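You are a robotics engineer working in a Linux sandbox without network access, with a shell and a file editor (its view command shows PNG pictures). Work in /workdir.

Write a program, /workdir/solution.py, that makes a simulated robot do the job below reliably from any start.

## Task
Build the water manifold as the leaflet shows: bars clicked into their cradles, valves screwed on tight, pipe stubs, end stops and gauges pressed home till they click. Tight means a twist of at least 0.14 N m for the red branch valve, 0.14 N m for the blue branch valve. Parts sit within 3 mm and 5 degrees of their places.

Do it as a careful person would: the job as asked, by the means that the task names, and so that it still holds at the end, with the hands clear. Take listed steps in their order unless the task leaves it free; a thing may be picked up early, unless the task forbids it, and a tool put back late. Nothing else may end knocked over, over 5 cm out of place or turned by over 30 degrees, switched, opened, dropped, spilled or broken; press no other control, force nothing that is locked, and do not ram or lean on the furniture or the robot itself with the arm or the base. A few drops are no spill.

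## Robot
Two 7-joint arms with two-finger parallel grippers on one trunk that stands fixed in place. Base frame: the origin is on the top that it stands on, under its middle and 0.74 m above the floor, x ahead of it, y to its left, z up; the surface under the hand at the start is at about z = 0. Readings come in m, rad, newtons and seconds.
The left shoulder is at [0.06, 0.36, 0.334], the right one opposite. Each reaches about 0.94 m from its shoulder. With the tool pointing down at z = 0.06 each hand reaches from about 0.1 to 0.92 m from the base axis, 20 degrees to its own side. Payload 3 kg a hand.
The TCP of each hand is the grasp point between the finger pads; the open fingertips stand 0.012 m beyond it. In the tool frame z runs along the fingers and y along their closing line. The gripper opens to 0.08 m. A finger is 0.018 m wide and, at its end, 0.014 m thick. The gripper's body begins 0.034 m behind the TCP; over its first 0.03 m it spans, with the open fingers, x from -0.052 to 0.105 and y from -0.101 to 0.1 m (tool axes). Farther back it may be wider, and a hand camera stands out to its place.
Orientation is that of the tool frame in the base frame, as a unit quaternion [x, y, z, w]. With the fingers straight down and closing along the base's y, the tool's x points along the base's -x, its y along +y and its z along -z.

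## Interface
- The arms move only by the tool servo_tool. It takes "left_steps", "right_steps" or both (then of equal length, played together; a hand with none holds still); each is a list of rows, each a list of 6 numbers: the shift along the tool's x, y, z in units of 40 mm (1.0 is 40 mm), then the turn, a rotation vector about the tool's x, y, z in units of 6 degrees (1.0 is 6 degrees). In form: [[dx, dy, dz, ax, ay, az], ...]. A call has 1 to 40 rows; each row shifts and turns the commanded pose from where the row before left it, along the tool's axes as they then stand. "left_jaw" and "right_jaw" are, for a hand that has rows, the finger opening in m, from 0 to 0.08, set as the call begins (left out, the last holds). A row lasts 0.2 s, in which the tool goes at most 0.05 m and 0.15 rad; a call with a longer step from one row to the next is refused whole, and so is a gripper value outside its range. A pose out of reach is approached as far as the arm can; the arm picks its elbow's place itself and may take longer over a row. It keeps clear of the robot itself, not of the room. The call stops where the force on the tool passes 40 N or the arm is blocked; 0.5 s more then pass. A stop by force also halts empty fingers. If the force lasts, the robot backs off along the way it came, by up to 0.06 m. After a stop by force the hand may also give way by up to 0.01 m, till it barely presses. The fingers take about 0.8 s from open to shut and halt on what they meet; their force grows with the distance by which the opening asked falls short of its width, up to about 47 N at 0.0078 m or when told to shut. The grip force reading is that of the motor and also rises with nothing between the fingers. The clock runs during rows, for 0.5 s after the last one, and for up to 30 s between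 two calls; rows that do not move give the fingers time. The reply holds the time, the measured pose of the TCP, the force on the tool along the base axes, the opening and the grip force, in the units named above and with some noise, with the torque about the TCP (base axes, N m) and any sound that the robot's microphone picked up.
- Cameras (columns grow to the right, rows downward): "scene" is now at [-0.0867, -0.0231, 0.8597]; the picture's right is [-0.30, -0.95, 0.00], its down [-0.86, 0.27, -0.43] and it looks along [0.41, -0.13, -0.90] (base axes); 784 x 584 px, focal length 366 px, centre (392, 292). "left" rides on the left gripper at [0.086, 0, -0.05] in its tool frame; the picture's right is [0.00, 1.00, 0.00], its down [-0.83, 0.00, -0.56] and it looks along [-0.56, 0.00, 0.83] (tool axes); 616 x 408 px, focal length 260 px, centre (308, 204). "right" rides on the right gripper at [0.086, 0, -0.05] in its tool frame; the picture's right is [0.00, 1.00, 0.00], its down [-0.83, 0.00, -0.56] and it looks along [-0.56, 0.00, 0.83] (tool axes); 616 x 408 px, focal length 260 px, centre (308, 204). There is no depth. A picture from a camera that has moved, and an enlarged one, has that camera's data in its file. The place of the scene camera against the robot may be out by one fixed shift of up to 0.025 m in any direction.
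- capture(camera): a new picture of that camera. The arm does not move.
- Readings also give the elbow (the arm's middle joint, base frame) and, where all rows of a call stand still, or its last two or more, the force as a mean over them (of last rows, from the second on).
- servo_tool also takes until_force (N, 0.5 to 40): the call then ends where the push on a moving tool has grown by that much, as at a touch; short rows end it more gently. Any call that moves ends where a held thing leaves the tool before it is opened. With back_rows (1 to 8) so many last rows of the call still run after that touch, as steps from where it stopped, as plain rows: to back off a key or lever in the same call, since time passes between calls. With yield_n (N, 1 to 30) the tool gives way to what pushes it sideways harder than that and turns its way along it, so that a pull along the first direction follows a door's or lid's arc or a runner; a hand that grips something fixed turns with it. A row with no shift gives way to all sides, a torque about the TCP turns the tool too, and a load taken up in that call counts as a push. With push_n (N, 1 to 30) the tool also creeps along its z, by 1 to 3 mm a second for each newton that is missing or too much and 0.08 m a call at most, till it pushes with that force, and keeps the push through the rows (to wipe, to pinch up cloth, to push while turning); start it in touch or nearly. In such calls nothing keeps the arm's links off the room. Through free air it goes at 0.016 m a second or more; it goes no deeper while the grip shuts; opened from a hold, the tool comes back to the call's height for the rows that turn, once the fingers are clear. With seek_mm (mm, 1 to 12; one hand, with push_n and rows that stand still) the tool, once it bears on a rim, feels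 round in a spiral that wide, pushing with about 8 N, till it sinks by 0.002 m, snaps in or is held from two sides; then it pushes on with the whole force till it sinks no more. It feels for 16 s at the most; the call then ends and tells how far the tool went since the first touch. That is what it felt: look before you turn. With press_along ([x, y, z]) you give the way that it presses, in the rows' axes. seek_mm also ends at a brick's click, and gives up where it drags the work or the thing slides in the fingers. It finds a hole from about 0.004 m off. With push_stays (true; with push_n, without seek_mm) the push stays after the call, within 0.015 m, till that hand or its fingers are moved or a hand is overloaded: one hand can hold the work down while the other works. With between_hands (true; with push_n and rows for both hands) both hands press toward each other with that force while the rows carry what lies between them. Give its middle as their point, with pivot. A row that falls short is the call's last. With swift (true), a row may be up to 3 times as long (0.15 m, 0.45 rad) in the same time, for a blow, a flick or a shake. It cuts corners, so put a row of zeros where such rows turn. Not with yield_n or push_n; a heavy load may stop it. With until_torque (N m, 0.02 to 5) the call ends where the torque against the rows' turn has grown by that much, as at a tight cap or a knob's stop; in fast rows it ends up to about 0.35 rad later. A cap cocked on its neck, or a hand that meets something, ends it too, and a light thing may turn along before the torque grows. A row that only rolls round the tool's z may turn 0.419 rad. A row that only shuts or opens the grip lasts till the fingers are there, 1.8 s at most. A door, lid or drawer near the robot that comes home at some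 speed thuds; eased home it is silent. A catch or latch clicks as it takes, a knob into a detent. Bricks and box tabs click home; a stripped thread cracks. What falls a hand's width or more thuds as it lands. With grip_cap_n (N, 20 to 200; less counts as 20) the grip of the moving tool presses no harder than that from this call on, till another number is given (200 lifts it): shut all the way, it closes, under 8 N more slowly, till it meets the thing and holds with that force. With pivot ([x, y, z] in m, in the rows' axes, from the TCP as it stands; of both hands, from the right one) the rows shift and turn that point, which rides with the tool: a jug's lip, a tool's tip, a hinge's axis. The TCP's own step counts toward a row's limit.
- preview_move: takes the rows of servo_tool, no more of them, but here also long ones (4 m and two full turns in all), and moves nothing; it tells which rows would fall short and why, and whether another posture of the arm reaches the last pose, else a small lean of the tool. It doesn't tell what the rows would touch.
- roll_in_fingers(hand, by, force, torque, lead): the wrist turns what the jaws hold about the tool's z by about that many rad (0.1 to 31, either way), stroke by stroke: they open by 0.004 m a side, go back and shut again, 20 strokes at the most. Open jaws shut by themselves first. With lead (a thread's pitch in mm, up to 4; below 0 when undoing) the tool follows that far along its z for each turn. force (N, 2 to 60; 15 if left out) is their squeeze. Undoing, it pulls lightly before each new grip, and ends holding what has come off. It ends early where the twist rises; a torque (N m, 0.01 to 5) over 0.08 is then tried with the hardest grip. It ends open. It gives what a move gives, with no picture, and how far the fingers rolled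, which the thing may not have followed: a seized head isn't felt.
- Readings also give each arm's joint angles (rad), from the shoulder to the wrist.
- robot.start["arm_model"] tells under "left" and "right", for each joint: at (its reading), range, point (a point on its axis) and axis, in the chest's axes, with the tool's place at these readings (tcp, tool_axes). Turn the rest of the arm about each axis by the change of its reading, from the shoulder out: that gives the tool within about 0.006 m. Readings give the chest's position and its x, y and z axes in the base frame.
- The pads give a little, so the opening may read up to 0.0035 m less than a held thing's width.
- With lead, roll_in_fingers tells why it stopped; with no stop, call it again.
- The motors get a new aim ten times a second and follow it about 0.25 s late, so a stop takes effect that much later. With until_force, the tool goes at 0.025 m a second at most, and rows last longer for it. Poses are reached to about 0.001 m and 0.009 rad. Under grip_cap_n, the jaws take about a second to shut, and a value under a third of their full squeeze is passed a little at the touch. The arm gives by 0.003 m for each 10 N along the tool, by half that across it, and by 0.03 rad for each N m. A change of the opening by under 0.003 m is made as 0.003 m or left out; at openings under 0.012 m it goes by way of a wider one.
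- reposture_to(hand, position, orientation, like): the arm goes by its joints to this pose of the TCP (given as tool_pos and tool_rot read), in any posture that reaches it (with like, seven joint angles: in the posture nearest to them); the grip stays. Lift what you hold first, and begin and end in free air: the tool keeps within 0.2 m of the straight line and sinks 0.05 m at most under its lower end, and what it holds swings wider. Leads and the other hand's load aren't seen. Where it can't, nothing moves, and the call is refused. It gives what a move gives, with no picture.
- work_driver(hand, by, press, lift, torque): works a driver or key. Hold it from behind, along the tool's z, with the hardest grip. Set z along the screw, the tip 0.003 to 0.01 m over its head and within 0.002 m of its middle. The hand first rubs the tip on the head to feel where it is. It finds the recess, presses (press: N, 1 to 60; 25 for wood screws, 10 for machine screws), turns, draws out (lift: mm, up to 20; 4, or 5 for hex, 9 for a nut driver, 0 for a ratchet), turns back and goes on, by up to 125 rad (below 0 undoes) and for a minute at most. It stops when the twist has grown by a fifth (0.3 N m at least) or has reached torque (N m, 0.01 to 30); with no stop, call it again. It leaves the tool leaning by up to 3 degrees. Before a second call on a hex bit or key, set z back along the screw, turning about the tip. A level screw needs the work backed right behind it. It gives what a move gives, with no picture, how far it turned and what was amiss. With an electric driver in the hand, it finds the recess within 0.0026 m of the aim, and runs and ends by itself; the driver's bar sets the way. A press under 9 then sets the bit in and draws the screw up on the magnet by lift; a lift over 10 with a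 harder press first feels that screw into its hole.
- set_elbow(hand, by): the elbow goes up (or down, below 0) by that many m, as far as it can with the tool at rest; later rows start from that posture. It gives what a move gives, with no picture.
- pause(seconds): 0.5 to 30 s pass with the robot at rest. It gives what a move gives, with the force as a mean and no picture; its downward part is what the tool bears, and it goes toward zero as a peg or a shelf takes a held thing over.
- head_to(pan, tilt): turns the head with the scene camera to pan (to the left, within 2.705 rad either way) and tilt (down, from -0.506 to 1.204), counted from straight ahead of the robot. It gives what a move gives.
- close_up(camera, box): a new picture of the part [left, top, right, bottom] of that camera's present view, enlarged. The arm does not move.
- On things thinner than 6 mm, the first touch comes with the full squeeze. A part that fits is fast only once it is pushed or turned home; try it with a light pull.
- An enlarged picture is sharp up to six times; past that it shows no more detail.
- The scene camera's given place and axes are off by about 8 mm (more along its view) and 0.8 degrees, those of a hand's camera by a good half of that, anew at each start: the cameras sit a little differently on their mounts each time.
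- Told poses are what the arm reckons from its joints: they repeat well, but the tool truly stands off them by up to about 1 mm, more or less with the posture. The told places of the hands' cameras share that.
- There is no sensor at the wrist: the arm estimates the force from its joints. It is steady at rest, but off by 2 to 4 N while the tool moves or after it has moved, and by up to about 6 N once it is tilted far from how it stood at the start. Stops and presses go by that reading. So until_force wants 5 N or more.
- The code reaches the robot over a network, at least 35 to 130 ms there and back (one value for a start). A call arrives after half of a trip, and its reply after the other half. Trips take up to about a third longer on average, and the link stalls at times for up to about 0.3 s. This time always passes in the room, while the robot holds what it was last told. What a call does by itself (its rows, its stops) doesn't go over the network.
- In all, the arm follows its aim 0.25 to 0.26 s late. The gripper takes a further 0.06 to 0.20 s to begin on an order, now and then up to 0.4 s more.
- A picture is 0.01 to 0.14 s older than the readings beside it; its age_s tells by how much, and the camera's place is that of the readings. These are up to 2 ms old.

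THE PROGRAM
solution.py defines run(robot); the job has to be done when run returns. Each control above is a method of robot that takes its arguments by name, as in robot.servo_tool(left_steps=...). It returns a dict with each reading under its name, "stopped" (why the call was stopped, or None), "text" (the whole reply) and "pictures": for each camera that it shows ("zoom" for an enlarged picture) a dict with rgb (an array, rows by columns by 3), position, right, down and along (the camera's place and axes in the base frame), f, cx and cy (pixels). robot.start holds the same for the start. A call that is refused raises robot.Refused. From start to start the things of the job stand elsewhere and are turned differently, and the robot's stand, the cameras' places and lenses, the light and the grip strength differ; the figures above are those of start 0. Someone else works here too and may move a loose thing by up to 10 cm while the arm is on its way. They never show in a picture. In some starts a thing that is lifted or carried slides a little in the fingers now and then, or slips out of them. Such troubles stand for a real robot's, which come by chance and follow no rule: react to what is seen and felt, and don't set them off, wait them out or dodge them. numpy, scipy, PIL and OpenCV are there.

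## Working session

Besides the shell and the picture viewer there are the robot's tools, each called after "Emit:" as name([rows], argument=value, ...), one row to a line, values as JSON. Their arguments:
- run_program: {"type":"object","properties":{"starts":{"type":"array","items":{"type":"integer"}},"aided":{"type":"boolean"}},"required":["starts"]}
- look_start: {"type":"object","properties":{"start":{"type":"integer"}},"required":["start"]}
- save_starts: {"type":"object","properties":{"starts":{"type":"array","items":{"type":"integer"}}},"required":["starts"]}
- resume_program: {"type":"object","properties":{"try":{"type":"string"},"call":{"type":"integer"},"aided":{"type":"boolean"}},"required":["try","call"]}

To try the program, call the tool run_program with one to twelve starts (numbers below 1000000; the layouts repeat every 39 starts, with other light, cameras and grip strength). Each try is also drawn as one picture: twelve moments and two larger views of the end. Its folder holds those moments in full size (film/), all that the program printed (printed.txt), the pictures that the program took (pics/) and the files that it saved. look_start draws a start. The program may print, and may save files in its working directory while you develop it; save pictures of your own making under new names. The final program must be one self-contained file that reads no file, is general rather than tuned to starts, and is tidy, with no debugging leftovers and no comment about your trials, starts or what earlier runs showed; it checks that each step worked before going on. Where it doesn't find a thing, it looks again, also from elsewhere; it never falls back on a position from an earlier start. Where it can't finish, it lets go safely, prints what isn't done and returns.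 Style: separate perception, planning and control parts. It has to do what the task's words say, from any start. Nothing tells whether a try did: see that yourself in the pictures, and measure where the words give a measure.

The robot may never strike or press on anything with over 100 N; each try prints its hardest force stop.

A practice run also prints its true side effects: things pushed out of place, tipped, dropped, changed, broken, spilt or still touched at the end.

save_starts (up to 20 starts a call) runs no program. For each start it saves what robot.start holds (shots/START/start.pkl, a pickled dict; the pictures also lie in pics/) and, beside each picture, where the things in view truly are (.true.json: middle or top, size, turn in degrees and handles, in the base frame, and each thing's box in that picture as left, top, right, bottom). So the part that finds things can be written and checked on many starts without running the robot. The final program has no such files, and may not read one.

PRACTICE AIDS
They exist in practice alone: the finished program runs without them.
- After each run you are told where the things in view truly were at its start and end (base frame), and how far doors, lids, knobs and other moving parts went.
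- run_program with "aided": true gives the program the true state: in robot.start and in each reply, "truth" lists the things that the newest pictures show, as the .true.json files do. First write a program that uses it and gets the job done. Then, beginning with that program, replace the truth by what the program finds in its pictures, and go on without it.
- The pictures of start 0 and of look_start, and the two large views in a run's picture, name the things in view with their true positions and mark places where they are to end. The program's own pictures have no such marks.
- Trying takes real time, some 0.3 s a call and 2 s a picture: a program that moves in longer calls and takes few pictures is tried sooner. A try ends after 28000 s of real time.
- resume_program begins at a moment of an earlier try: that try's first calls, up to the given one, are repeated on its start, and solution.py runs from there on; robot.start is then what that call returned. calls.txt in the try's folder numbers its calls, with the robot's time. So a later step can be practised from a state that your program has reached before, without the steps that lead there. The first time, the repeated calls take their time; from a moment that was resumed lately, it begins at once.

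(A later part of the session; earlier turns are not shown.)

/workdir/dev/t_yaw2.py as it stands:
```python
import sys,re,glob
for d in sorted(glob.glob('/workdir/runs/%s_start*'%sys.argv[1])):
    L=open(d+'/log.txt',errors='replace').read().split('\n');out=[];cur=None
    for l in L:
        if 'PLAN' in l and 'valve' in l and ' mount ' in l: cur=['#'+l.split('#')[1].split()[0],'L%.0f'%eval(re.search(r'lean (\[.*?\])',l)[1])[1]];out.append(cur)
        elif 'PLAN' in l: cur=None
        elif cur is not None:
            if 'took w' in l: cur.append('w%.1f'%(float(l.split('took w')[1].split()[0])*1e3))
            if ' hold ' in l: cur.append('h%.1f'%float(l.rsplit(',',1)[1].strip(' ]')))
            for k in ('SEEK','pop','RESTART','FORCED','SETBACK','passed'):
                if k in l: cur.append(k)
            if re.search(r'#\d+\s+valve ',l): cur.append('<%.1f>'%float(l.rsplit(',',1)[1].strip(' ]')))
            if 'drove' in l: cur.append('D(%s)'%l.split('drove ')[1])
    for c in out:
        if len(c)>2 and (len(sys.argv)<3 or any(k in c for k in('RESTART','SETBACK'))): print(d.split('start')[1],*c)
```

Emit:
run_program(starts=[43,60,61,68,71,75,76,82,86,88,91,45])

```text
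start 43: the program ran to its end; ended at 3188 s after 2289 calls; force stops 2, the hardest at 41 N; side effects: none; picture: runs/044_start43/film.png
truly, at the start (base frame, m): red branch valve middle [0.494, 0.451, 0.014], turned 111.0 degrees; long red pipe stub middle [0.423, 0.598, 0.055], turned -90.0 degrees; pressure gauge middle [0.506, 0.298, 0.02], turned 169.0 degrees; red branch valve middle [0.302, 0.515, 0.029], turned -51.0 degrees; short red pipe stub middle [0.423, 0.538, 0.04], turned -90.0 degrees; end stop middle [0.364, 0.617, 0.013], turned -82.0 degrees; red branch valve middle [0.64, 0.615, 0.014], turned -70.0 degrees; short red pipe stub middle [0.424, 0.478, 0.04], turned -90.0 degrees; end stop middle [0.405, 0.685, 0.013], turned -73.0 degrees; cold manifold bar middle [0.154, -0.105, 0.014], turned 93.0 degrees; blue branch valve middle [0.186, 0.091, 0.014], turned 174.0 degrees; short blue pipe stub middle [0.382, -0.02, 0.04], turned -87.0 degrees; end stop middle [0.389, 0.064, 0.013], turned -103.0 degrees; blue branch valve middle [0.452, -0.235, 0.014], turned -72.0 degrees; short blue pipe stub middle [0.384, -0.08, 0.04], turned -87.0 degrees; end stop middle [0.477, -0.07, 0.013], turned -117.0 degrees
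truly, at the end (base frame, m): hot manifold bar middle [0.268, 0.25, 0.04], turned 90.0 degrees; red branch valve middle [0.264, 0.25, 0.077], turned -91.0 degrees; long red pipe stub middle [0.268, 0.33, 0.136], turned -134.0 degrees; pressure gauge middle [0.362, 0.17, 0.187], turned -130.0 degrees; red branch valve middle [0.264, 0.17, 0.077], turned -89.0 degrees; short red pipe stub middle [0.268, 0.25, 0.121], turned -105.0 degrees; end stop middle [0.268, 0.25, 0.149], turned -142.0 degrees; red branch valve middle [0.264, 0.33, 0.077], turned -93.0 degrees; short red pipe stub middle [0.268, 0.17, 0.121], turned -165.0 degrees; cold manifold bar middle [0.362, 0.25, 0.04], turned -90.0 degrees; blue branch valve middle [0.358, 0.33, 0.077], turned -90.0 degrees; end stop middle [0.362, 0.33, 0.149], turned -158.0 degrees; blue branch valve middle [0.358, 0.249, 0.077], turned -78.0 degrees; short blue pipe stub middle [0.384, -0.08, 0.04], turned -87.0 degrees; end stop middle [0.268, 0.17, 0.149], turned -58.0 degrees; blue branch valve middle [0.358, 0.17, 0.077], turned -90.0 degrees
Not done: blue valve, blue short stub, end stop

start 60: the program ran to its end; ended at 3221 s after 2352 calls; force stops 0; side effects: none; picture: runs/044_start60/film.png
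truly, at the start (base frame, m): red branch valve middle [0.46, 0.262, 0.014], turned -57.0 degrees; long red pipe stub middle [0.41, 0.627, 0.055], turned -108.0 degrees; pressure gauge middle [0.474, 0.428, 0.02], turned 37.0 degrees; red branch valve middle [0.297, 0.551, 0.029], turned -122.0 degrees; short red pipe stub middle [0.391, 0.57, 0.04], turned -108.0 degrees; end stop middle [0.473, 0.525, 0.013], turned -81.0 degrees; red branch valve middle [0.341, 0.727, 0.014], turned 38.0 degrees; short red pipe stub middle [0.372, 0.513, 0.04], turned -108.0 degrees; end stop middle [0.503, 0.62, 0.013], turned -169.0 degrees; cold manifold bar middle [0.232, -0.058, 0.02], turned -98.0 degrees; blue branch valve middle [0.142, 0.167, 0.014], turned -104.0 degrees; short blue pipe stub middle [0.413, 0.048, 0.04], turned -90.0 degrees; end stop middle [0.494, 0.147, 0.013], turned -90.0 degrees; blue branch valve middle [0.526, -0.189, 0.014], turned -161.0 degrees; short blue pipe stub middle [0.413, -0.012, 0.04], turned -90.0 degrees; end stop middle [0.594, 0.024, 0.013], turned -53.0 degrees
truly, at the end (base frame, m): hot manifold bar middle [0.268, 0.25, 0.04], turned -90.0 degrees; red branch valve middle [0.264, 0.25, 0.077], turned -85.0 degrees; long red pipe stub middle [0.268, 0.33, 0.136], turned -137.0 degrees; pressure gauge middle [0.362, 0.17, 0.186], turned -83.0 degrees; red branch valve middle [0.264, 0.17, 0.077], turned -90.0 degrees; short red pipe stub middle [0.391, 0.57, 0.04], turned -108.0 degrees; end stop middle [0.362, 0.33, 0.149], turned -80.0 degrees; red branch valve middle [0.264, 0.33, 0.077], turned -90.0 degrees; short red pipe stub middle [0.268, 0.17, 0.121], turned 166.0 degrees; end stop middle [0.503, 0.62, 0.013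], turned -169.0 degrees; cold manifold bar middle [0.362, 0.25, 0.04], turned -90.0 degrees; blue branch valve middle [0.358, 0.17, 0.077], turned -90.0 degrees; short blue pipe stub middle [0.362, 0.33, 0.121], turned -59.0 degrees; end stop middle [0.268, 0.17, 0.149], turned -45.0 degrees; blue branch valve middle [0.358, 0.249, 0.077], turned -79.0 degrees; short blue pipe stub middle [0.413, -0.012, 0.04], turned -90.0 degrees
Not done: blue valve, red valve, blue short stub, red short stub, end stop, end stop

start 61: the program ran to its end; ended at 2958 s after 2193 calls; force stops 0; side effects: none; picture: runs/044_start61/film.png
truly, at the start (base frame, m): hot manifold bar middle [0.171, -0.053, 0.02], turned -93.0 degrees; red branch valve middle [0.254, -0.01, 0.014], turned -148.0 degrees; long red pipe stub middle [0.419, 0.117, 0.055], turned -88.0 degrees; pressure gauge middle [0.442, -0.207, 0.02], turned -110.0 degrees; red branch valve middle [0.256, 0.078, 0.029], turned -87.0 degrees; short red pipe stub middle [0.422, 0.057, 0.04], turned -88.0 degrees; end stop middle [0.497, 0.046, 0.013], turned -71.0 degrees; red branch valve middle [0.556, 0.129, 0.014], turned -9.0 degrees; short red pipe stub middle [0.424, -0.003, 0.04], turned -88.0 degrees; end stop middle [0.586, 0.037, 0.013], turned -106.0 degrees; blue branch valve middle [0.19, -0.461, 0.014], turned 68.0 degrees; short blue pipe stub middle [0.371, -0.53, 0.04], turned -83.0 degrees; end stop middle [0.444, -0.553, 0.013], turned 51.0 degrees; blue branch valve middle [0.248, -0.616, 0.014], turned 33.0 degrees; short blue pipe stub middle [0.378, -0.59, 0.04], turned -83.0 degrees; end stop middle [0.453, -0.613, 0.013], turned -91.0 degrees
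truly, at the end (base frame, m): hot manifold bar middle [0.268, -0.25, 0.04], turned 90.0 degrees; red branch valve middle [0.264, -0.25, 0.077], turned -91.0 degrees; long red pipe stub middle [0.424, 0.118, 0.055], turned -94.0 degrees; pressure gauge middle [0.362, -0.33, 0.186], turned 26.0 degrees; red branch valve middle [0.264, -0.33, 0.077], turned -86.0 degrees; short red pipe stub middle [0.268, -0.25, 0.121], turned -86.0 degrees; end stop middle [0.362, -0.17, 0.149], turned -86.0 degrees; red branch valve middle [0.264, -0.17, 0.083], turned -90.0 degrees; short red pipe stub middle [0.268, -0.33, 0.121], turned 150.0 degrees; end stop middle [0.586, 0.037, 0.013], turned -106.0 degrees; cold manifold bar middle [0.362, -0.25, 0.04], turned -90.0 degrees; blue branch valve middle [0.358, -0.33, 0.077], turned -90.0 degrees; short blue pipe stub middle [0.362, -0.17, 0.121], turned 3.0 degrees; end stop middle [0.268, -0.33, 0.149], turned -86.0 degrees; blue branch valve middle [0.358, -0.249, 0.077], turned -102.0 degrees; short blue pipe stub middle [0.378, -0.59, 0.04], turned -83.0 degrees
Not done: blue valve, red valve, blue short stub, red long stub, end stop, gauge

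start 68: the program ran to its end; ended at 2975 s after 2173 calls; force stops 0; side effects: none; picture: runs/044_start68/film.png
truly, at the start (base frame, m): hot manifold bar middle [0.189, 0.064, 0.02], turned -109.0 degrees; red branch valve middle [0.481, -0.017, 0.014], turned -87.0 degrees; long red pipe stub middle [0.41, 0.11, 0.055], turned -87.0 degrees; pressure gauge middle [0.151, -0.216, 0.02], turned -50.0 degrees; red branch valve middle [0.329, -0.029, 0.014], turned -155.0 degrees; short red pipe stub middle [0.412, 0.05, 0.04], turned -87.0 degrees; end stop middle [0.487, 0.074, 0.013], turned -86.0 degrees; red branch valve middle [0.371, 0.231, 0.014], turned -149.0 degrees; short red pipe stub middle [0.415, -0.01, 0.04], turned -87.0 degrees; end stop middle [0.512, 0.119, 0.013], turned -69.0 degrees; blue branch valve middle [0.459, -0.27, 0.014], turned -100.0 degrees; short blue pipe stub middle [0.364, -0.466, 0.04], turned -112.0 degrees; end stop middle [0.439, -0.412, 0.013], turned -109.0 degrees; blue branch valve middle [0.33, -0.723, 0.014], turned -128.0 degrees; short blue pipe stub middle [0.341, -0.521, 0.04], turned -112.0 degrees; end stop middle [0.425, -0.593, 0.013], turned -97.0 degrees
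truly, at the end (base frame, m): hot manifold bar middle [0.268, -0.25, 0.04], turned -90.0 degrees; red branch valve middle [0.264, -0.25, 0.077], turned -89.0 degrees; long red pipe stub middle [0.268, -0.17, 0.136], turned -137.0 degrees; pressure gauge middle [0.362, -0.33, 0.187], turned -80.0 degrees; red branch valve middle [0.264, -0.33, 0.077], turned -90.0 degrees; short red pipe stub middle [0.268, -0.25, 0.121], turned -168.0 degrees; end stop middle [0.268, -0.25, 0.149], turned -161.0 degrees; red branch valve middle [0.264, -0.17, 0.077], turned -90.0 degrees; short red pipe stub middle [0.268, -0.33, 0.121], turned 177.0 degrees; end stop middle [0.512, 0.119, 0.013], turned -69.0 degrees; cold manifold bar middle [0.362, -0.25, 0.04], turned -90.0 degrees; blue branch valve middle [0.358, -0.251, 0.077], turned -78.0 degrees; short blue pipe stub middle [0.362, -0.17, 0.121], turned -93.0 degrees; end stop middle [0.362, -0.17, 0.149], turned -79.0 degrees; blue branch valve middle [0.358, -0.33, 0.077], turned -90.0 degrees; short blue pipe stub middle [0.342, -0.521, 0.04], turned -112.0 degrees
Not done: blue valve, blue short stub, end stop

start 71: the program ran to its end; ended at 2893 s after 2242 calls; force stops 0; side effects: none; picture: runs/044_start71/film.png
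truly, at the start (base frame, m): hot manifold bar middle [0.179, 0.053, 0.02], turned -99.0 degrees; red branch valve middle [0.424, -0.127, 0.014], turned 130.0 degrees; long red pipe stub middle [0.4, 0.155, 0.055], turned -91.0 degrees; pressure gauge middle [0.515, -0.149, 0.02], turned -24.0 degrees; red branch valve middle [0.282, 0.074, 0.029], turned -62.0 degrees; short red pipe stub middle [0.4, 0.095, 0.04], turned -91.0 degrees; end stop middle [0.479, 0.094, 0.013], turned -70.0 degrees; red branch valve middle [0.276, 0.162, 0.014], turned -72.0 degrees; short red pipe stub middle [0.399, 0.035, 0.04], turned -91.0 degrees; end stop middle [0.518, 0.03, 0.013], turned -110.0 degrees; blue branch valve middle [0.467, -0.343, 0.014], turned -22.0 degrees; short blue pipe stub middle [0.397, -0.466, 0.04], turned -84.0 degrees; end stop middle [0.497, -0.477, 0.013], turned -20.0 degrees; blue branch valve middle [0.259, -0.48, 0.014], turned -125.0 degrees; short blue pipe stub middle [0.404, -0.525, 0.04], turned -84.0 degrees; end stop middle [0.493, -0.543, 0.013], turned -55.0 degrees
truly, at the end (base frame, m): hot manifold bar middle [0.268, -0.25, 0.04], turned -90.0 degrees; red branch valve middle [0.264, -0.17, 0.077], turned -90.0 degrees; long red pipe stub middle [0.268, -0.17, 0.136], turned -78.0 degrees; pressure gauge middle [0.362, -0.33, 0.187], turned 35.0 degrees; red branch valve middle [0.264, -0.33, 0.077], turned -90.0 degrees; short red pipe stub middle [0.268, -0.25, 0.121], turned -107.0 degrees; end stop middle [0.479, 0.094, 0.013], turned -70.0 degrees; red branch valve middle [0.264, -0.25, 0.077], turned -89.0 degrees; short red pipe stub middle [0.268, -0.33, 0.121], turned 121.0 degrees; end stop middle [0.362, -0.17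, 0.149], turned -96.0 degrees; cold manifold bar middle [0.362, -0.25, 0.04], turned -90.0 degrees; blue branch valve middle [0.358, -0.33, 0.077], turned -90.0 degrees; short blue pipe stub middle [0.362, -0.17, 0.121], turned -52.0 degrees; end stop middle [0.268, -0.33, 0.149], turned -169.0 degrees; blue branch valve middle [0.358, -0.249, 0.077], turned -101.0 degrees; short blue pipe stub middle [0.404, -0.525, 0.04], turned -84.0 degrees
Not done: blue valve, blue short stub, end stop

start 75: the program ran to its end; ended at 3494 s after 2516 calls; force stops 1, the hardest at 40 N; side effects: none; picture: runs/044_start75/film.png
truly, at the start (base frame, m): hot manifold bar middle [0.137, 0.065, 0.02], turned -67.0 degrees; red branch valve middle [0.301, -0.005, 0.014], turned 130.0 degrees; long red pipe stub middle [0.413, 0.132, 0.055], turned -89.0 degrees; pressure gauge middle [0.365, -0.081, 0.02], turned 148.0 degrees; red branch valve middle [0.256, 0.071, 0.029], turned -91.0 degrees; short red pipe stub middle [0.414, 0.072, 0.04], turned -89.0 degrees; end stop middle [0.608, 0.023, 0.013], turned -100.0 degrees; red branch valve middle [0.18, 0.231, 0.014], turned 92.0 degrees; short red pipe stub middle [0.415, 0.012, 0.04], turned -89.0 degrees; end stop middle [0.346, 0.121, 0.013], turned -77.0 degrees; cold manifold bar middle [0.122, -0.518, 0.014], turned -16.0 degrees; blue branch valve middle [0.154, -0.143, 0.014], turned -176.0 degrees; short blue pipe stub middle [0.337, -0.512, 0.04], turned -81.0 degrees; end stop middle [0.466, -0.465, 0.013], turned -99.0 degrees; short blue pipe stub middle [0.346, -0.572, 0.04], turned -81.0 degrees; end stop middle [0.552, -0.569, 0.013], turned -93.0 degrees
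truly, at the end (base frame, m): hot manifold bar middle [0.268, -0.25, 0.04], turned -90.0 degrees; red branch valve middle [0.264, -0.25, 0.077], turned -89.0 degrees; long red pipe stub middle [0.268, -0.17, 0.136], turned -107.0 degrees; pressure gauge middle [0.362, -0.33, 0.186], turned 148.0 degrees; red branch valve middle [0.264, -0.33, 0.077], turned -90.0 degrees; short red pipe stub middle [0.268, -0.25, 0.121], turned -78.0 degrees; end stop middle [0.608, 0.023, 0.013], turned -100.0 degrees; red branch valve middle [0.264, -0.17, 0.077], turned -92.0 degrees; short red pipe stub middle [0.268, -0.33, 0.121], turned 137.0 degrees; end stop middle [0.362, -0.17, 0.149], turned -91.0 degrees; cold manifold bar middle [0.362, -0.25, 0.04], turned 90.0 degrees; blue branch valve middle [0.358, -0.25, 0.077], turned -78.0 degrees; short blue pipe stub middle [0.362, -0.17, 0.121], turned -35.0 degrees; end stop middle [0.268, -0.33, 0.149], turned -144.0 degrees; blue branch valve middle [0.358, -0.33, 0.077], turned -89.0 degrees; short blue pipe stub middle [0.347, -0.572, 0.04], turned -82.0 degrees
Not done: blue valve, blue short stub, end stop

start 76: the program ran to its end; ended at 3065 s after 2248 calls; force stops 0; side effects: none; picture: runs/044_start76/film.png
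truly, at the start (base frame, m): hot manifold bar middle [0.131, 0.068, 0.02], turned -99.0 degrees; red branch valve middle [0.174, -0.118, 0.014], turned 123.0 degrees; long red pipe stub middle [0.395, 0.084, 0.055], turned -83.0 degrees; pressure gauge middle [0.486, -0.112, 0.02], turned -138.0 degrees; red branch valve middle [0.279, 0.076, 0.029], turned -107.0 degrees; short red pipe stub middle [0.403, 0.024, 0.04], turned -83.0 degrees; end stop middle [0.545, 0.045, 0.013], turned -61.0 degrees; red branch valve middle [0.279, 0.215, 0.014], turned 134.0 degrees; short red pipe stub middle [0.41, -0.035, 0.04], turned -83.0 degrees; end stop middle [0.584, 0.118, 0.013], turned -117.0 degrees; blue branch valve middle [0.496, -0.298, 0.014], turned -71.0 degrees; short blue pipe stub middle [0.419, -0.49, 0.04], turned -104.0 degrees; end stop middle [0.528, -0.378, 0.013], turned -73.0 degrees; short blue pipe stub middle [0.405, -0.549, 0.04], turned -104.0 degrees; end stop middle [0.518, -0.498, 0.013], turned -71.0 degrees; blue branch valve middle [0.298, -0.54, 0.014], turned 92.0 degrees
truly, at the end (base frame, m): hot manifold bar middle [0.268, -0.25, 0.04], turned -90.0 degrees; red branch valve middle [0.264, -0.25, 0.077], turned -89.0 degrees; long red pipe stub middle [0.268, -0.17, 0.136], turned -99.0 degrees; pressure gauge middle [0.362, -0.33, 0.186], turned -152.0 degrees; red branch valve middle [0.264, -0.33, 0.077], turned -89.0 degrees; short red pipe stub middle [0.268, -0.25, 0.121], turned -84.0 degrees; end stop middle [0.268, -0.33, 0.149], turned 160.0 degrees; red branch valve middle [0.264, -0.17, 0.077], turned -89.0 degrees; short red pipe stub middle [0.268, -0.33, 0.121], turned 170.0 degrees; end stop middle [0.268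, -0.25, 0.149], turned -146.0 degrees; cold manifold bar middle [0.362, -0.25, 0.04], turned 90.0 degrees; blue branch valve middle [0.359, -0.33, 0.077], turned -90.0 degrees; short blue pipe stub middle [0.362, -0.17, 0.121], turned -17.0 degrees; end stop middle [0.362, -0.17, 0.149], turned -13.0 degrees; blue branch valve middle [0.358, -0.17, 0.077], turned -90.0 degrees; short blue pipe stub middle [0.405, -0.549, 0.04], turned -104.0 degrees
Not done: blue valve, blue short stub, end stop

start 82: the program ran to its end; ended at 3056 s after 2258 calls; force stops 1, the hardest at 42 N; side effects: none; picture: runs/044_start82/film.png
truly, at the start (base frame, m): red branch valve middle [0.494, 0.451, 0.014], turned 111.0 degrees; long red pipe stub middle [0.423, 0.598, 0.055], turned -90.0 degrees; pressure gauge middle [0.506, 0.298, 0.02], turned 169.0 degrees; red branch valve middle [0.302, 0.515, 0.029], turned -51.0 degrees; short red pipe stub middle [0.423, 0.538, 0.04], turned -90.0 degrees; end stop middle [0.364, 0.617, 0.013], turned -82.0 degrees; red branch valve middle [0.64, 0.615, 0.014], turned -70.0 degrees; short red pipe stub middle [0.424, 0.478, 0.04], turned -90.0 degrees; end stop middle [0.405, 0.685, 0.013], turned -73.0 degrees; cold manifold bar middle [0.154, -0.105, 0.014], turned 93.0 degrees; blue branch valve middle [0.186, 0.091, 0.014], turned 174.0 degrees; short blue pipe stub middle [0.382, -0.02, 0.04], turned -87.0 degrees; end stop middle [0.389, 0.064, 0.013], turned -103.0 degrees; blue branch valve middle [0.452, -0.235, 0.014], turned -72.0 degrees; short blue pipe stub middle [0.384, -0.08, 0.04], turned -87.0 degrees; end stop middle [0.477, -0.07, 0.013], turned -117.0 degrees
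truly, at the end (base frame, m): hot manifold bar middle [0.268, 0.25, 0.04], turned 90.0 degrees; red branch valve middle [0.264, 0.25, 0.077], turned -90.0 degrees; long red pipe stub middle [0.268, 0.33, 0.136], turned -105.0 degrees; pressure gauge middle [0.362, 0.17, 0.187], turned -130.0 degrees; red branch valve middle [0.264, 0.17, 0.077], turned -91.0 degrees; short red pipe stub middle [0.268, 0.25, 0.121], turned -135.0 degrees; end stop middle [0.268, 0.25, 0.149], turned -142.0 degrees; short red pipe stub middle [0.268, 0.17, 0.121], turned -165.0 degrees; cold manifold bar middle [0.362, 0.25, 0.04], turned 90.0 degrees; blue branch valve middle [0.358, 0.33, 0.077], turned -91.0 degrees; short blue pipe stub middle [0.362, 0.33, 0.121], turned 1.0 degrees; end stop middle [0.362, 0.33, 0.149], turned -162.0 degrees; blue branch valve middle [0.358, 0.249, 0.077], turned -77.0 degrees; short blue pipe stub middle [0.384, -0.08, 0.04], turned -87.0 degrees; end stop middle [0.268, 0.17, 0.149], turned -57.0 degrees; blue branch valve middle [0.358, 0.17, 0.077], turned -90.0 degrees
Not done: blue valve, blue short stub, end stop

start 86: the program ran to its end; ended at 3218 s after 2470 calls; force stops 0; side effects: none; picture: runs/044_start86/film.png
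truly, at the start (base frame, m): hot manifold bar middle [0.155, 0.055, 0.02], turned -75.0 degrees; red branch valve middle [0.254, -0.038, 0.014], turned 170.0 degrees; long red pipe stub middle [0.416, 0.088, 0.055], turned -90.0 degrees; pressure gauge middle [0.457, -0.171, 0.02], turned -97.0 degrees; red branch valve middle [0.307, 0.056, 0.029], turned -93.0 degrees; short red pipe stub middle [0.416, 0.028, 0.04], turned -90.0 degrees; end stop middle [0.504, 0.041, 0.013], turned -105.0 degrees; red branch valve middle [0.319, 0.142, 0.014], turned -172.0 degrees; short red pipe stub middle [0.415, -0.032, 0.04], turned -90.0 degrees; end stop middle [0.442, 0.171, 0.013], turned -122.0 degrees; cold manifold bar middle [0.108, -0.484, 0.014], turned 177.0 degrees; blue branch valve middle [0.425, -0.38, 0.014], turned -103.0 degrees; short blue pipe stub middle [0.382, -0.503, 0.04], turned -89.0 degrees; end stop middle [0.448, -0.459, 0.013], turned -117.0 degrees; blue branch valve middle [0.696, -0.59, 0.014], turned -49.0 degrees; short blue pipe stub middle [0.383, -0.563, 0.04], turned -89.0 degrees
truly, at the end (base frame, m): hot manifold bar middle [0.268, -0.25, 0.04], turned -90.0 degrees; red branch valve middle [0.264, -0.17, 0.077], turned -89.0 degrees; long red pipe stub middle [0.268, -0.17, 0.136], turned -60.0 degrees; pressure gauge middle [0.362, -0.33, 0.186], turned -142.0 degrees; red branch valve middle [0.264, -0.33, 0.077], turned -89.0 degrees; short red pipe stub middle [0.268, -0.25, 0.121], turned -119.0 degrees; end stop middle [0.362, -0.17, 0.149], turned -91.0 degrees; red branch valve middle [0.264, -0.25, 0.077], turned -90.0 degrees; short red pipe stub middle [0.268, -0.33, 0.121], turned 165.0 degrees; end stop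 middle [0.442, 0.171, 0.013], turned -122.0 degrees; cold manifold bar middle [0.362, -0.25, 0.04], turned -90.0 degrees; blue branch valve middle [0.358, -0.17, 0.077], turned -90.0 degrees; short blue pipe stub middle [0.362, -0.17, 0.121], turned -31.0 degrees; end stop middle [0.268, -0.33, 0.149], turned 92.0 degrees; blue branch valve middle [0.358, -0.33, 0.077], turned -90.0 degrees; short blue pipe stub middle [0.383, -0.563, 0.04], turned -89.0 degrees
Not done: blue valve, blue short stub, end stop

start 88: the program ran to its end; ended at 3460 s after 2499 calls; force stops 1, the hardest at 40 N; side effects: none; picture: runs/044_start88/film.png
truly, at the start (base frame, m): hot manifold bar middle [0.223, 0.045, 0.02], turned -90.0 degrees; red branch valve middle [0.153, -0.043, 0.014], turned -18.0 degrees; long red pipe stub middle [0.346, 0.132, 0.055], turned -76.0 degrees; pressure gauge middle [0.287, -0.08, 0.02], turned 170.0 degrees; red branch valve middle [0.392, -0.062, 0.029], turned -112.0 degrees; short red pipe stub middle [0.361, 0.074, 0.04], turned -76.0 degrees; end stop middle [0.463, 0.096, 0.013], turned -51.0 degrees; red branch valve middle [0.542, 0.147, 0.014], turned -34.0 degrees; short red pipe stub middle [0.376, 0.015, 0.04], turned -76.0 degrees; end stop middle [0.449, 0.203, 0.013], turned -110.0 degrees; blue branch valve middle [0.461, -0.355, 0.014], turned -116.0 degrees; short blue pipe stub middle [0.39, -0.518, 0.04], turned -76.0 degrees; end stop middle [0.525, -0.44, 0.013], turned -97.0 degrees; blue branch valve middle [0.578, -0.516, 0.014], turned -171.0 degrees; short blue pipe stub middle [0.404, -0.577, 0.04], turned -76.0 degrees; end stop middle [0.509, -0.547, 0.013], turned -67.0 degrees
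truly, at the end (base frame, m): hot manifold bar middle [0.268, -0.25, 0.04], turned -90.0 degrees; red branch valve middle [0.264, -0.17, 0.077], turned -90.0 degrees; long red pipe stub middle [0.268, -0.17, 0.136], turned -59.0 degrees; pressure gauge middle [0.362, -0.33, 0.186], turned 168.0 degrees; red branch valve middle [0.264, -0.33, 0.077], turned -90.0 degrees; short red pipe stub middle [0.268, -0.25, 0.121], turned -102.0 degrees; end stop middle [0.362, -0.17, 0.149], turned -51.0 degrees; red branch valve middle [0.264, -0.25, 0.077], turned -89.0 degrees; short red pipe stub middle [0.268, -0.33, 0.121], turned 166.0 degrees; end stop middle [0.449, 0.203, 0.013], turned -110.0 degrees; cold manifold bar middle [0.362, -0.25, 0.04], turned -90.0 degrees; blue branch valve middle [0.358, -0.249, 0.077], turned -102.0 degrees; short blue pipe stub middle [0.362, -0.17, 0.121], turned -6.0 degrees; end stop middle [0.268, -0.33, 0.149], turned 98.0 degrees; blue branch valve middle [0.358, -0.33, 0.077], turned -90.0 degrees; short blue pipe stub middle [0.404, -0.576, 0.04], turned -76.0 degrees
Not done: blue valve, blue short stub, end stop

start 91: the program ran to its end; ended at 3506 s after 2629 calls; force stops 1, the hardest at 40 N; side effects: none; picture: runs/044_start91/film.png
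truly, at the start (base frame, m): hot manifold bar middle [0.153, 0.088, 0.02], turned -76.0 degrees; red branch valve middle [0.513, -0.198, 0.014], turned 71.0 degrees; long red pipe stub middle [0.36, 0.118, 0.055], turned -67.0 degrees; pressure gauge middle [0.318, -0.078, 0.02], turned -65.0 degrees; red branch valve middle [0.276, 0.085, 0.014], turned 63.0 degrees; short red pipe stub middle [0.384, 0.063, 0.04], turned -67.0 degrees; end stop middle [0.488, 0.086, 0.013], turned -71.0 degrees; red branch valve middle [0.648, 0.101, 0.014], turned 171.0 degrees; short red pipe stub middle [0.407, 0.008, 0.04], turned -67.0 degrees; end stop middle [0.504, 0.184, 0.013], turned -90.0 degrees; cold manifold bar middle [0.179, -0.51, 0.014], turned -178.0 degrees; blue branch valve middle [0.432, -0.249, 0.014], turned -121.0 degrees; short blue pipe stub middle [0.361, -0.483, 0.04], turned -101.0 degrees; end stop middle [0.489, -0.483, 0.013], turned -79.0 degrees; blue branch valve middle [0.342, -0.712, 0.014], turned 130.0 degrees; short blue pipe stub middle [0.35, -0.542, 0.04], turned -101.0 degrees
truly, at the end (base frame, m): hot manifold bar middle [0.268, -0.25, 0.04], turned -90.0 degrees; red branch valve middle [0.264, -0.25, 0.077], turned -90.0 degrees; long red pipe stub middle [0.268, -0.17, 0.136], turned -41.0 degrees; pressure gauge middle [0.362, -0.33, 0.187], turned -66.0 degrees; red branch valve middle [0.264, -0.17, 0.077], turned -90.0 degrees; short red pipe stub middle [0.268, -0.25, 0.121], turned 154.0 degrees; end stop middle [0.362, -0.17, 0.149], turned -86.0 degrees; red branch valve middle [0.264, -0.33, 0.077], turned -90.0 degrees; short red pipe stub middle [0.268, -0.33, 0.121], turned 172.0 degrees; end stop middle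 [0.504, 0.184, 0.013], turned -90.0 degrees; cold manifold bar middle [0.362, -0.25, 0.04], turned -90.0 degrees; blue branch valve middle [0.358, -0.251, 0.077], turned -77.0 degrees; short blue pipe stub middle [0.362, -0.17, 0.121], turned -49.0 degrees; end stop middle [0.268, -0.25, 0.149], turned -49.0 degrees; blue branch valve middle [0.358, -0.17, 0.077], turned -90.0 degrees; short blue pipe stub middle [0.35, -0.542, 0.04], turned -101.0 degrees
Not done: blue valve, blue short stub, end stop

start 45: the program ran to its end; ended at 2927 s after 2172 calls; force stops 0; side effects: none; picture: runs/044_start45/film.png
truly, at the start (base frame, m): hot manifold bar middle [0.117, 0.06, 0.02], turned -77.0 degrees; red branch valve middle [0.471, 0.108, 0.014], turned -38.0 degrees; long red pipe stub middle [0.38, 0.276, 0.055], turned -91.0 degrees; pressure gauge middle [0.321, 0.02, 0.02], turned -147.0 degrees; red branch valve middle [0.271, 0.1, 0.029], turned -57.0 degrees; short red pipe stub middle [0.379, 0.216, 0.04], turned -91.0 degrees; end stop middle [0.478, 0.048, 0.013], turned -93.0 degrees; red branch valve middle [0.277, 0.275, 0.014], turned 106.0 degrees; short red pipe stub middle [0.378, 0.156, 0.04], turned -91.0 degrees; end stop middle [0.479, 0.214, 0.013], turned -55.0 degrees; blue branch valve middle [0.301, -0.327, 0.014], turned 44.0 degrees; short blue pipe stub middle [0.406, -0.373, 0.04], turned -90.0 degrees; end stop middle [0.485, -0.31, 0.013], turned -68.0 degrees; blue branch valve middle [0.633, -0.516, 0.014], turned 87.0 degrees; short blue pipe stub middle [0.406, -0.433, 0.04], turned -90.0 degrees; end stop middle [0.548, -0.412, 0.013], turned -102.0 degrees
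truly, at the end (base frame, m): hot manifold bar middle [0.268, -0.15, 0.04], turned -90.0 degrees; red branch valve middle [0.264, -0.15, 0.077], turned -90.0 degrees; long red pipe stub middle [0.268, -0.07, 0.136], turned -149.0 degrees; pressure gauge middle [0.362, -0.23, 0.187], turned -133.0 degrees; red branch valve middle [0.264, -0.23, 0.077], turned -90.0 degrees; end stop middle [0.362, -0.07, 0.149], turned -93.0 degrees; red branch valve middle [0.264, -0.07, 0.077], turned -92.0 degrees; short red pipe stub middle [0.268, -0.23, 0.121], turned -78.0 degrees; end stop middle [0.479, 0.214, 0.013], turned -55.0 degrees; cold manifold bar middle [0.362, -0.15, 0.04], turned -90.0 degrees; blue branch valve middle [0.358, -0.149, 0.077], turned -102.0 degrees; short blue pipe stub middle [0.362, -0.07, 0.121], turned -90.0 degrees; end stop middle [0.268, -0.23, 0.149], turned -23.0 degrees; blue branch valve middle [0.358, -0.07, 0.077], turned -89.0 degrees; short blue pipe stub middle [0.406, -0.433, 0.04], turned -90.0 degrees; end stop middle [0.268, -0.15, 0.149], turned -28.0 degrees
Not done: blue valve, blue short stub, end stop
```

```bash
cd /workdir; python3 dev/t_yaw2.py 044 | cut -c1-260
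```

```text
43 #350 L0 w22.8 h0.0 h-0.0 <0.7> D(1 True 3.06) <0.1>
43 #505 L0 w22.8 h0.0 h-0.0 <-0.0> FORCED RESTART <12.5> D(1 True 3.06) <12.3> D(-1 False 0.0) <-87.3> RESTART <0.4> D(1 False 2.0) <12.1> <12.5> D(1 False 2.06) <12.3> <12.8> D(1 False 2.11) <12.4> <11.9> D(1 False 2.17) <11.9> <12.6> D(1 False 2.22) <12.3> <
43 #1042 L0 w22.8 h0.0 h0.0 SEEK <-0.6> D(1 True 3.06) <-0.4>
43 #1189 L15 w22.8 h0.0 h0.0 <0.9> D(1 True 3.06) <0.6>
43 #1428 L30 w22.8 h-0.0 h-0.0 <-0.8> D(1 True 3.06) <-0.5>
43 #1626 L0 w24.3 h-0.9 h1.6 <-9.0> RESTART <0.3> D(1 True 3.06) <-2.2>
45 #279 L0 w22.8 h0.0 h-0.0 <-0.7> D(1 True 3.06) <0.3>
45 #473 L0 w22.8 h-0.0 h-0.0 <-0.4> FORCED RESTART <-12.4> D(1 True 3.06) <-12.9> D(-1 False 0.0) <65.1> RESTART <0.1> D(1 False 2.06) <-12.7> <-12.7> D(1 False 2.11) <-13.1> <-12.5> D(1 False 2.17) <-12.9> <-12.6> D(1 False 2.22) <-12.9> <-12.6> D(1 False 2.2
45 #1015 L0 w22.8 h-0.0 h0.0 SEEK <0.3> D(1 True 3.06) <0.5>
45 #1153 L0 w22.8 h-0.0 h0.0 SEEK <-0.1> D(1 True 3.06) <-0.5>
45 #1318 L0 w22.8 h0.0 h0.0 <-0.1> D(1 True 3.06) <0.2>
45 #1522 L0 w24.1 h11.1 h2.8 <6.6> RESTART <0.8> D(1 True 3.06) <-2.1>
60 #265 L0 w23.0 h0.0 h-0.0 <0.4> D(1 True 3.06) <0.3>
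60 #426 L0 w23.0 h0.0 h-0.0 SEEK <0.6> FORCED RESTART <11.3> D(1 True 3.06) <10.6> D(-1 False 0.0) <-50.3> RESTART <0.3> D(1 False 2.0) <11.2> <11.0> D(1 False 2.06) <10.4> <10.7> D(1 False 2.11) <10.1> <10.8> D(1 False 2.17) <11.5> <10.6> D(1 False 2.22) <11.
60 #969 L0 w23.0 h0.0 h0.0 SEEK <-0.3> D(1 True 3.06) <-0.8>
60 #1122 L15 w23.0 h-0.0 h-0.0 <0.3> D(1 True 3.06) <0.3>
60 #1293 L0 w23.8 h-0.8 h-0.8 SEEK <-1.7> D(1 True 3.0) <4.6> D(-1 False 0.0) <-41.4> RESTART <0.2> D(1 False 2.06) <5.0> <5.0> D(1 False 2.11) <5.1> <5.1> D(1 False 2.17) <5.2> <5.2> D(1 False 2.22) <5.1> <5.1> D(1 False 2.28) <5.1> <5.0> D(1 False 2.33) <4.9
60 #1785 L0 w23.0 h-0.0 h-0.0 pop SEEK <-0.2> D(1 True 3.06) <-0.9>
61 #311 L0 w22.9 h-0.0 h-0.0 <0.1> D(1 True 3.06) <1.2>
61 #502 L0 w22.9 h0.0 h-0.0 <-0.2> FORCED RESTART <-11.9> D(1 True 3.06) <-11.4> D(-1 False 0.0) <24.2> RESTART <0.1> D(1 False 2.06) <-11.9> <-11.8> D(1 False 2.11) <-12.3> <-11.9> D(1 False 2.17) <-11.6> <-12.0> D(1 False 2.22) <-12.6> <-12.3> D(1 False 2.28
61 #1071 L0 w22.9 h0.0 h0.0 SEEK <0.0> D(1 True 3.06) <-0.5>
61 #1221 L0 w24.1 h4.6 h-1.3 SEEK <3.8> D(1 True 3.06) <4.2>
61 #1414 L0 w22.9 h-0.0 h-0.0 <0.2> D(1 True 3.06) <-0.7>
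61 #2149 L15 w22.9 h-0.0 h-0.0 SETBACK SETBACK SETBACK SETBACK SETBACK SETBACK
68 #310 L0 w22.9 h0.0 h0.0 SEEK <0.6> D(1 True 3.06) <1.0>
68 #497 L0 w22.9 h-0.0 h-0.0 <0.3> FORCED RESTART <12.1> D(1 True 3.06) <12.3> D(-1 False 0.0) <42.9> RESTART <0.8> D(1 False 2.0) <12.4> <12.4> D(1 False 2.06) <12.3> <12.2> D(1 False 2.11) <12.1> <12.4> D(1 False 2.17) <12.1> <12.5> D(1 False 2.22) <12.4> <1
68 #1028 L0 w22.9 h-0.0 h0.0 SEEK <-0.8> D(1 True 3.06) <-0.8>
68 #1197 L0 w22.9 h-0.0 h-0.0 SEEK <0.7> D(1 True 3.06) <-0.4>
68 #1368 L0 w22.9 h0.0 h-0.0 <0.5> D(1 True 3.06) <0.7>
68 #1524 L0 w22.9 h-0.0 h0.0 SEEK <0.5> D(1 True 3.06) <-0.3>
71 #285 L0 w22.9 h0.0 h0.0 <-0.8> D(1 True 3.06) <0.1>
71 #450 L0 w22.9 h-0.0 h-0.0 SEEK <-0.8> FORCED RESTART <-12.7> D(1 True 3.06) <-12.2> D(-1 False 0.0) <19.1> RESTART <-0.4> D(1 False 2.06) <-12.0> <-11.8> D(1 False 2.11) <-12.2> <-12.3> D(1 False 2.17) <-12.1> <-12.4> D(1 False 2.22) <-12.2> <-12.1> D(1 Fal
71 #1057 L0 w23.8 h0.0 h0.0 <0.3> D(1 True 3.06) <0.5>
71 #1194 L0 w22.9 h-0.0 h-0.0 SEEK <0.4> D(1 True 3.06) <0.0>
71 #1370 L0 w22.9 h-0.0 h-0.0 SEEK <-0.0> D(1 True 3.06) <0.3>
71 #1562 L0 w22.9 h0.0 h-0.0 <-0.3> D(1 True 3.06) <-0.2>
75 #307 L0 w23.0 h0.0 h0.0 pop passed <-0.3> D(1 True 3.06) <0.3>
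75 #557 L0 w23.0 h0.0 h-0.0 <-0.2> FORCED RESTART <12.2> D(1 True 3.06) <12.4> D(-1 False 0.0) <44.6> RESTART <0.5> D(1 False 2.0) <12.4> <12.1> D(1 False 2.06) <12.8> <11.9> D(1 False 2.11) <12.5> <12.6> D(1 False 2.17) <12.8> <12.6> D(1 False 2.22) <13.2> <1
75 #1090 L0 w23.0 h-0.0 h0.0 <-0.2> D(1 True 3.06) <-0.6>
75 #1230 L0 w23.0 h-0.0 h-0.0 SEEK <-0.1> D(1 True 3.06) <-0.1>
75 #1411 L0 w23.0 h0.0 h0.0 SEEK pop h0.0 h-0.0 SEEK h0.0 h0.0 SEEK pop SETBACK h-0.0
75 #1609 L0 w24.5 h19.0 h0.3 <1.6> D(1 True 3.06) <1.5>
75 #1813 L0 w23.9 h9.7 h1.5 <4.9> RESTART <1.1> D(1 True 3.06) <-1.7>
76 #268 L0 w22.9 h0.0 h0.0 SEEK <0.1> D(1 True 3.06) <-0.0>
76 #439 L0 w22.9 h0.0 h-0.0 <-0.1> FORCED RESTART <-11.3> D(1 True 3.06) <-12.2> D(-1 False 0.0) <128.1> RESTART <1.0> D(1 False 2.06) <-12.0> <-12.2> D(1 False 2.11) <-12.2> <-11.6> D(1 False 2.17) <-11.4> <-11.9> D(1 False 2.22) <-11.9> <-11.8> D(1 False 2.2
76 #962 L0 SETBACK
76 #1040 L0 w22.9 h-0.0 h-0.0 pop <-0.1> D(1 True 3.06) <-0.8>
76 #1176 L0 w22.9 h-0.0 h0.0 <0.4> D(1 True 3.06) <0.6>
76 #1352 L0 w22.9 h-0.0 h-0.0 <0.2> D(1 True 3.06) <0.6>
76 #1532 L0 w23.9 h-0.0 h0.0 SEEK <0.6> D(1 True 3.06) <0.8>
82 #371 L0 w22.8 h0.0 h-0.0 SEEK <-0.1> D(1 True 3.06) <-0.5>
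82 #524 L0 w22.8 h0.0 h-0.0 SEEK <-0.5> FORCED RESTART <12.2> D(1 True 3.06) <11.6> D(-1 False 0.0) <86.5> RESTART <1.0> D(1 False 2.0) <11.4> <12.5> D(1 False 2.06) <12.6> <12.6> D(1 False 2.11) <12.5> <12.3> D(1 False 2.17) <11.9> <12.0> D(1 False 2.22) <12.
82 #1057 L0 w22.8 h0.0 h0.0 <-0.9> D(1 True 3.06) <-1.8>
82 #1197 L15 w22.8 h0.0 h0.0 <-0.2> D(1 True 3.06) <-0.6>
82 #1401 L30 w22.8 h-0.0 h0.0 <0.1> D(1 True 3.06) <-0.1>
82 #1595 L0 w22.8 h-0.0 h0.0 <-0.8> D(1 True 3.06) <-0.9>
86 #311 L0 w22.9 h0.0 h0.0 pop SEEK <0.2> D(1 True 3.06) <0.7>
86 #479 L0 w22.9 h0.0 h-0.0 <-0.4> FORCED RESTART <-12.4> D(1 True 3.06) <-12.4> D(-1 False 0.0) <23.7> RESTART <-0.4> D(1 False 2.06) <-12.4> <-12.0> D(1 False 2.11) <-12.2> <-12.5> D(1 False 2.17) <-11.9> <-12.1> D(1 False 2.22) <-12.1> <-12.2> D(1 False 2.2
86 #1092 L0 w24.2 h-31.4 SETBACK h0.2
86 #1143 L0 w22.9 h0.0 h-0.0 SEEK <0.0> D(1 True 3.06) <-0.7>
86 #1284 L0 w22.9 h-0.0 h0.0 <0.1> D(1 True 3.06) <0.7>
86 #1506 L15 w22.7 h0.1 h0.0 SEEK <0.2> D(1 True 3.06) <0.5>
86 #1710 L0 w22.9 h0.0 h0.0 <-45.4> RESTART <0.7> D(1 True 3.06) <1.4>
88 #292 L0 w22.9 h-0.0 h-0.0 passed <-0.7> D(1 True 3.06) <0.6>
88 #535 L0 w22.9 h0.0 h-0.0 SEEK <-0.0> FORCED RESTART <-12.5> D(1 True 3.06) <-12.2> D(-1 False 0.0) <24.8> RESTART <0.3> D(1 False 2.06) <-12.3> <-12.4> D(1 False 2.11) <-12.5> <-12.5> D(1 False 2.17) <-12.4> <-12.8> D(1 False 2.22) <-12.4> <-12.1> D(1 False
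88 #1075 L0 w22.9 h0.0 h0.0 <-0.1> D(1 True 3.06) <0.4>
88 #1213 L0 SETBACK
88 #1281 L0 w23.7 SETBACK
88 #1392 L0 w22.9 h0.0 h0.0 <-0.2> D(1 True 3.06) <0.0>
88 #1637 L0 w22.9 h-0.0 h-0.0 <-0.0> D(1 True 3.06) <0.9>
88 #1827 L0 w22.9 h0.0 h-0.0 <-0.3> D(1 True 3.06) <-0.6>
91 #375 L0 w22.8 h0.0 h0.0 <-0.5> D(1 True 3.06) <-0.4>
91 #539 L0 w23.0 h0.0 h-0.0 <-1.4> FORCED RESTART <12.0> D(1 True 3.06) <12.4> D(-1 False 0.0) <44.5> RESTART <-0.4> D(1 False 2.0) <12.9> <13.0> D(1 False 2.06) <13.1> <12.8> D(1 False 2.11) <13.0> <13.0> D(1 False 2.17) <13.2> <13.2> D(1 False 2.22) <12.9> <
91 #1073 L0 w23.0 h-0.0 h-0.0 <-0.7> D(1 True 3.06) <-0.8>
91 #1237 L0 w23.0 h-0.0 h-0.0 <-0.6> D(1 True 3.06) <-0.3>
91 #1439 L15 w23.0 h-0.0 h-0.0 <0.2> D(1 True 3.06) <-0.6>
91 #1637 L0 w23.0 h-0.0 h0.0 <-0.1> D(1 True 3.06) <0.0>
```

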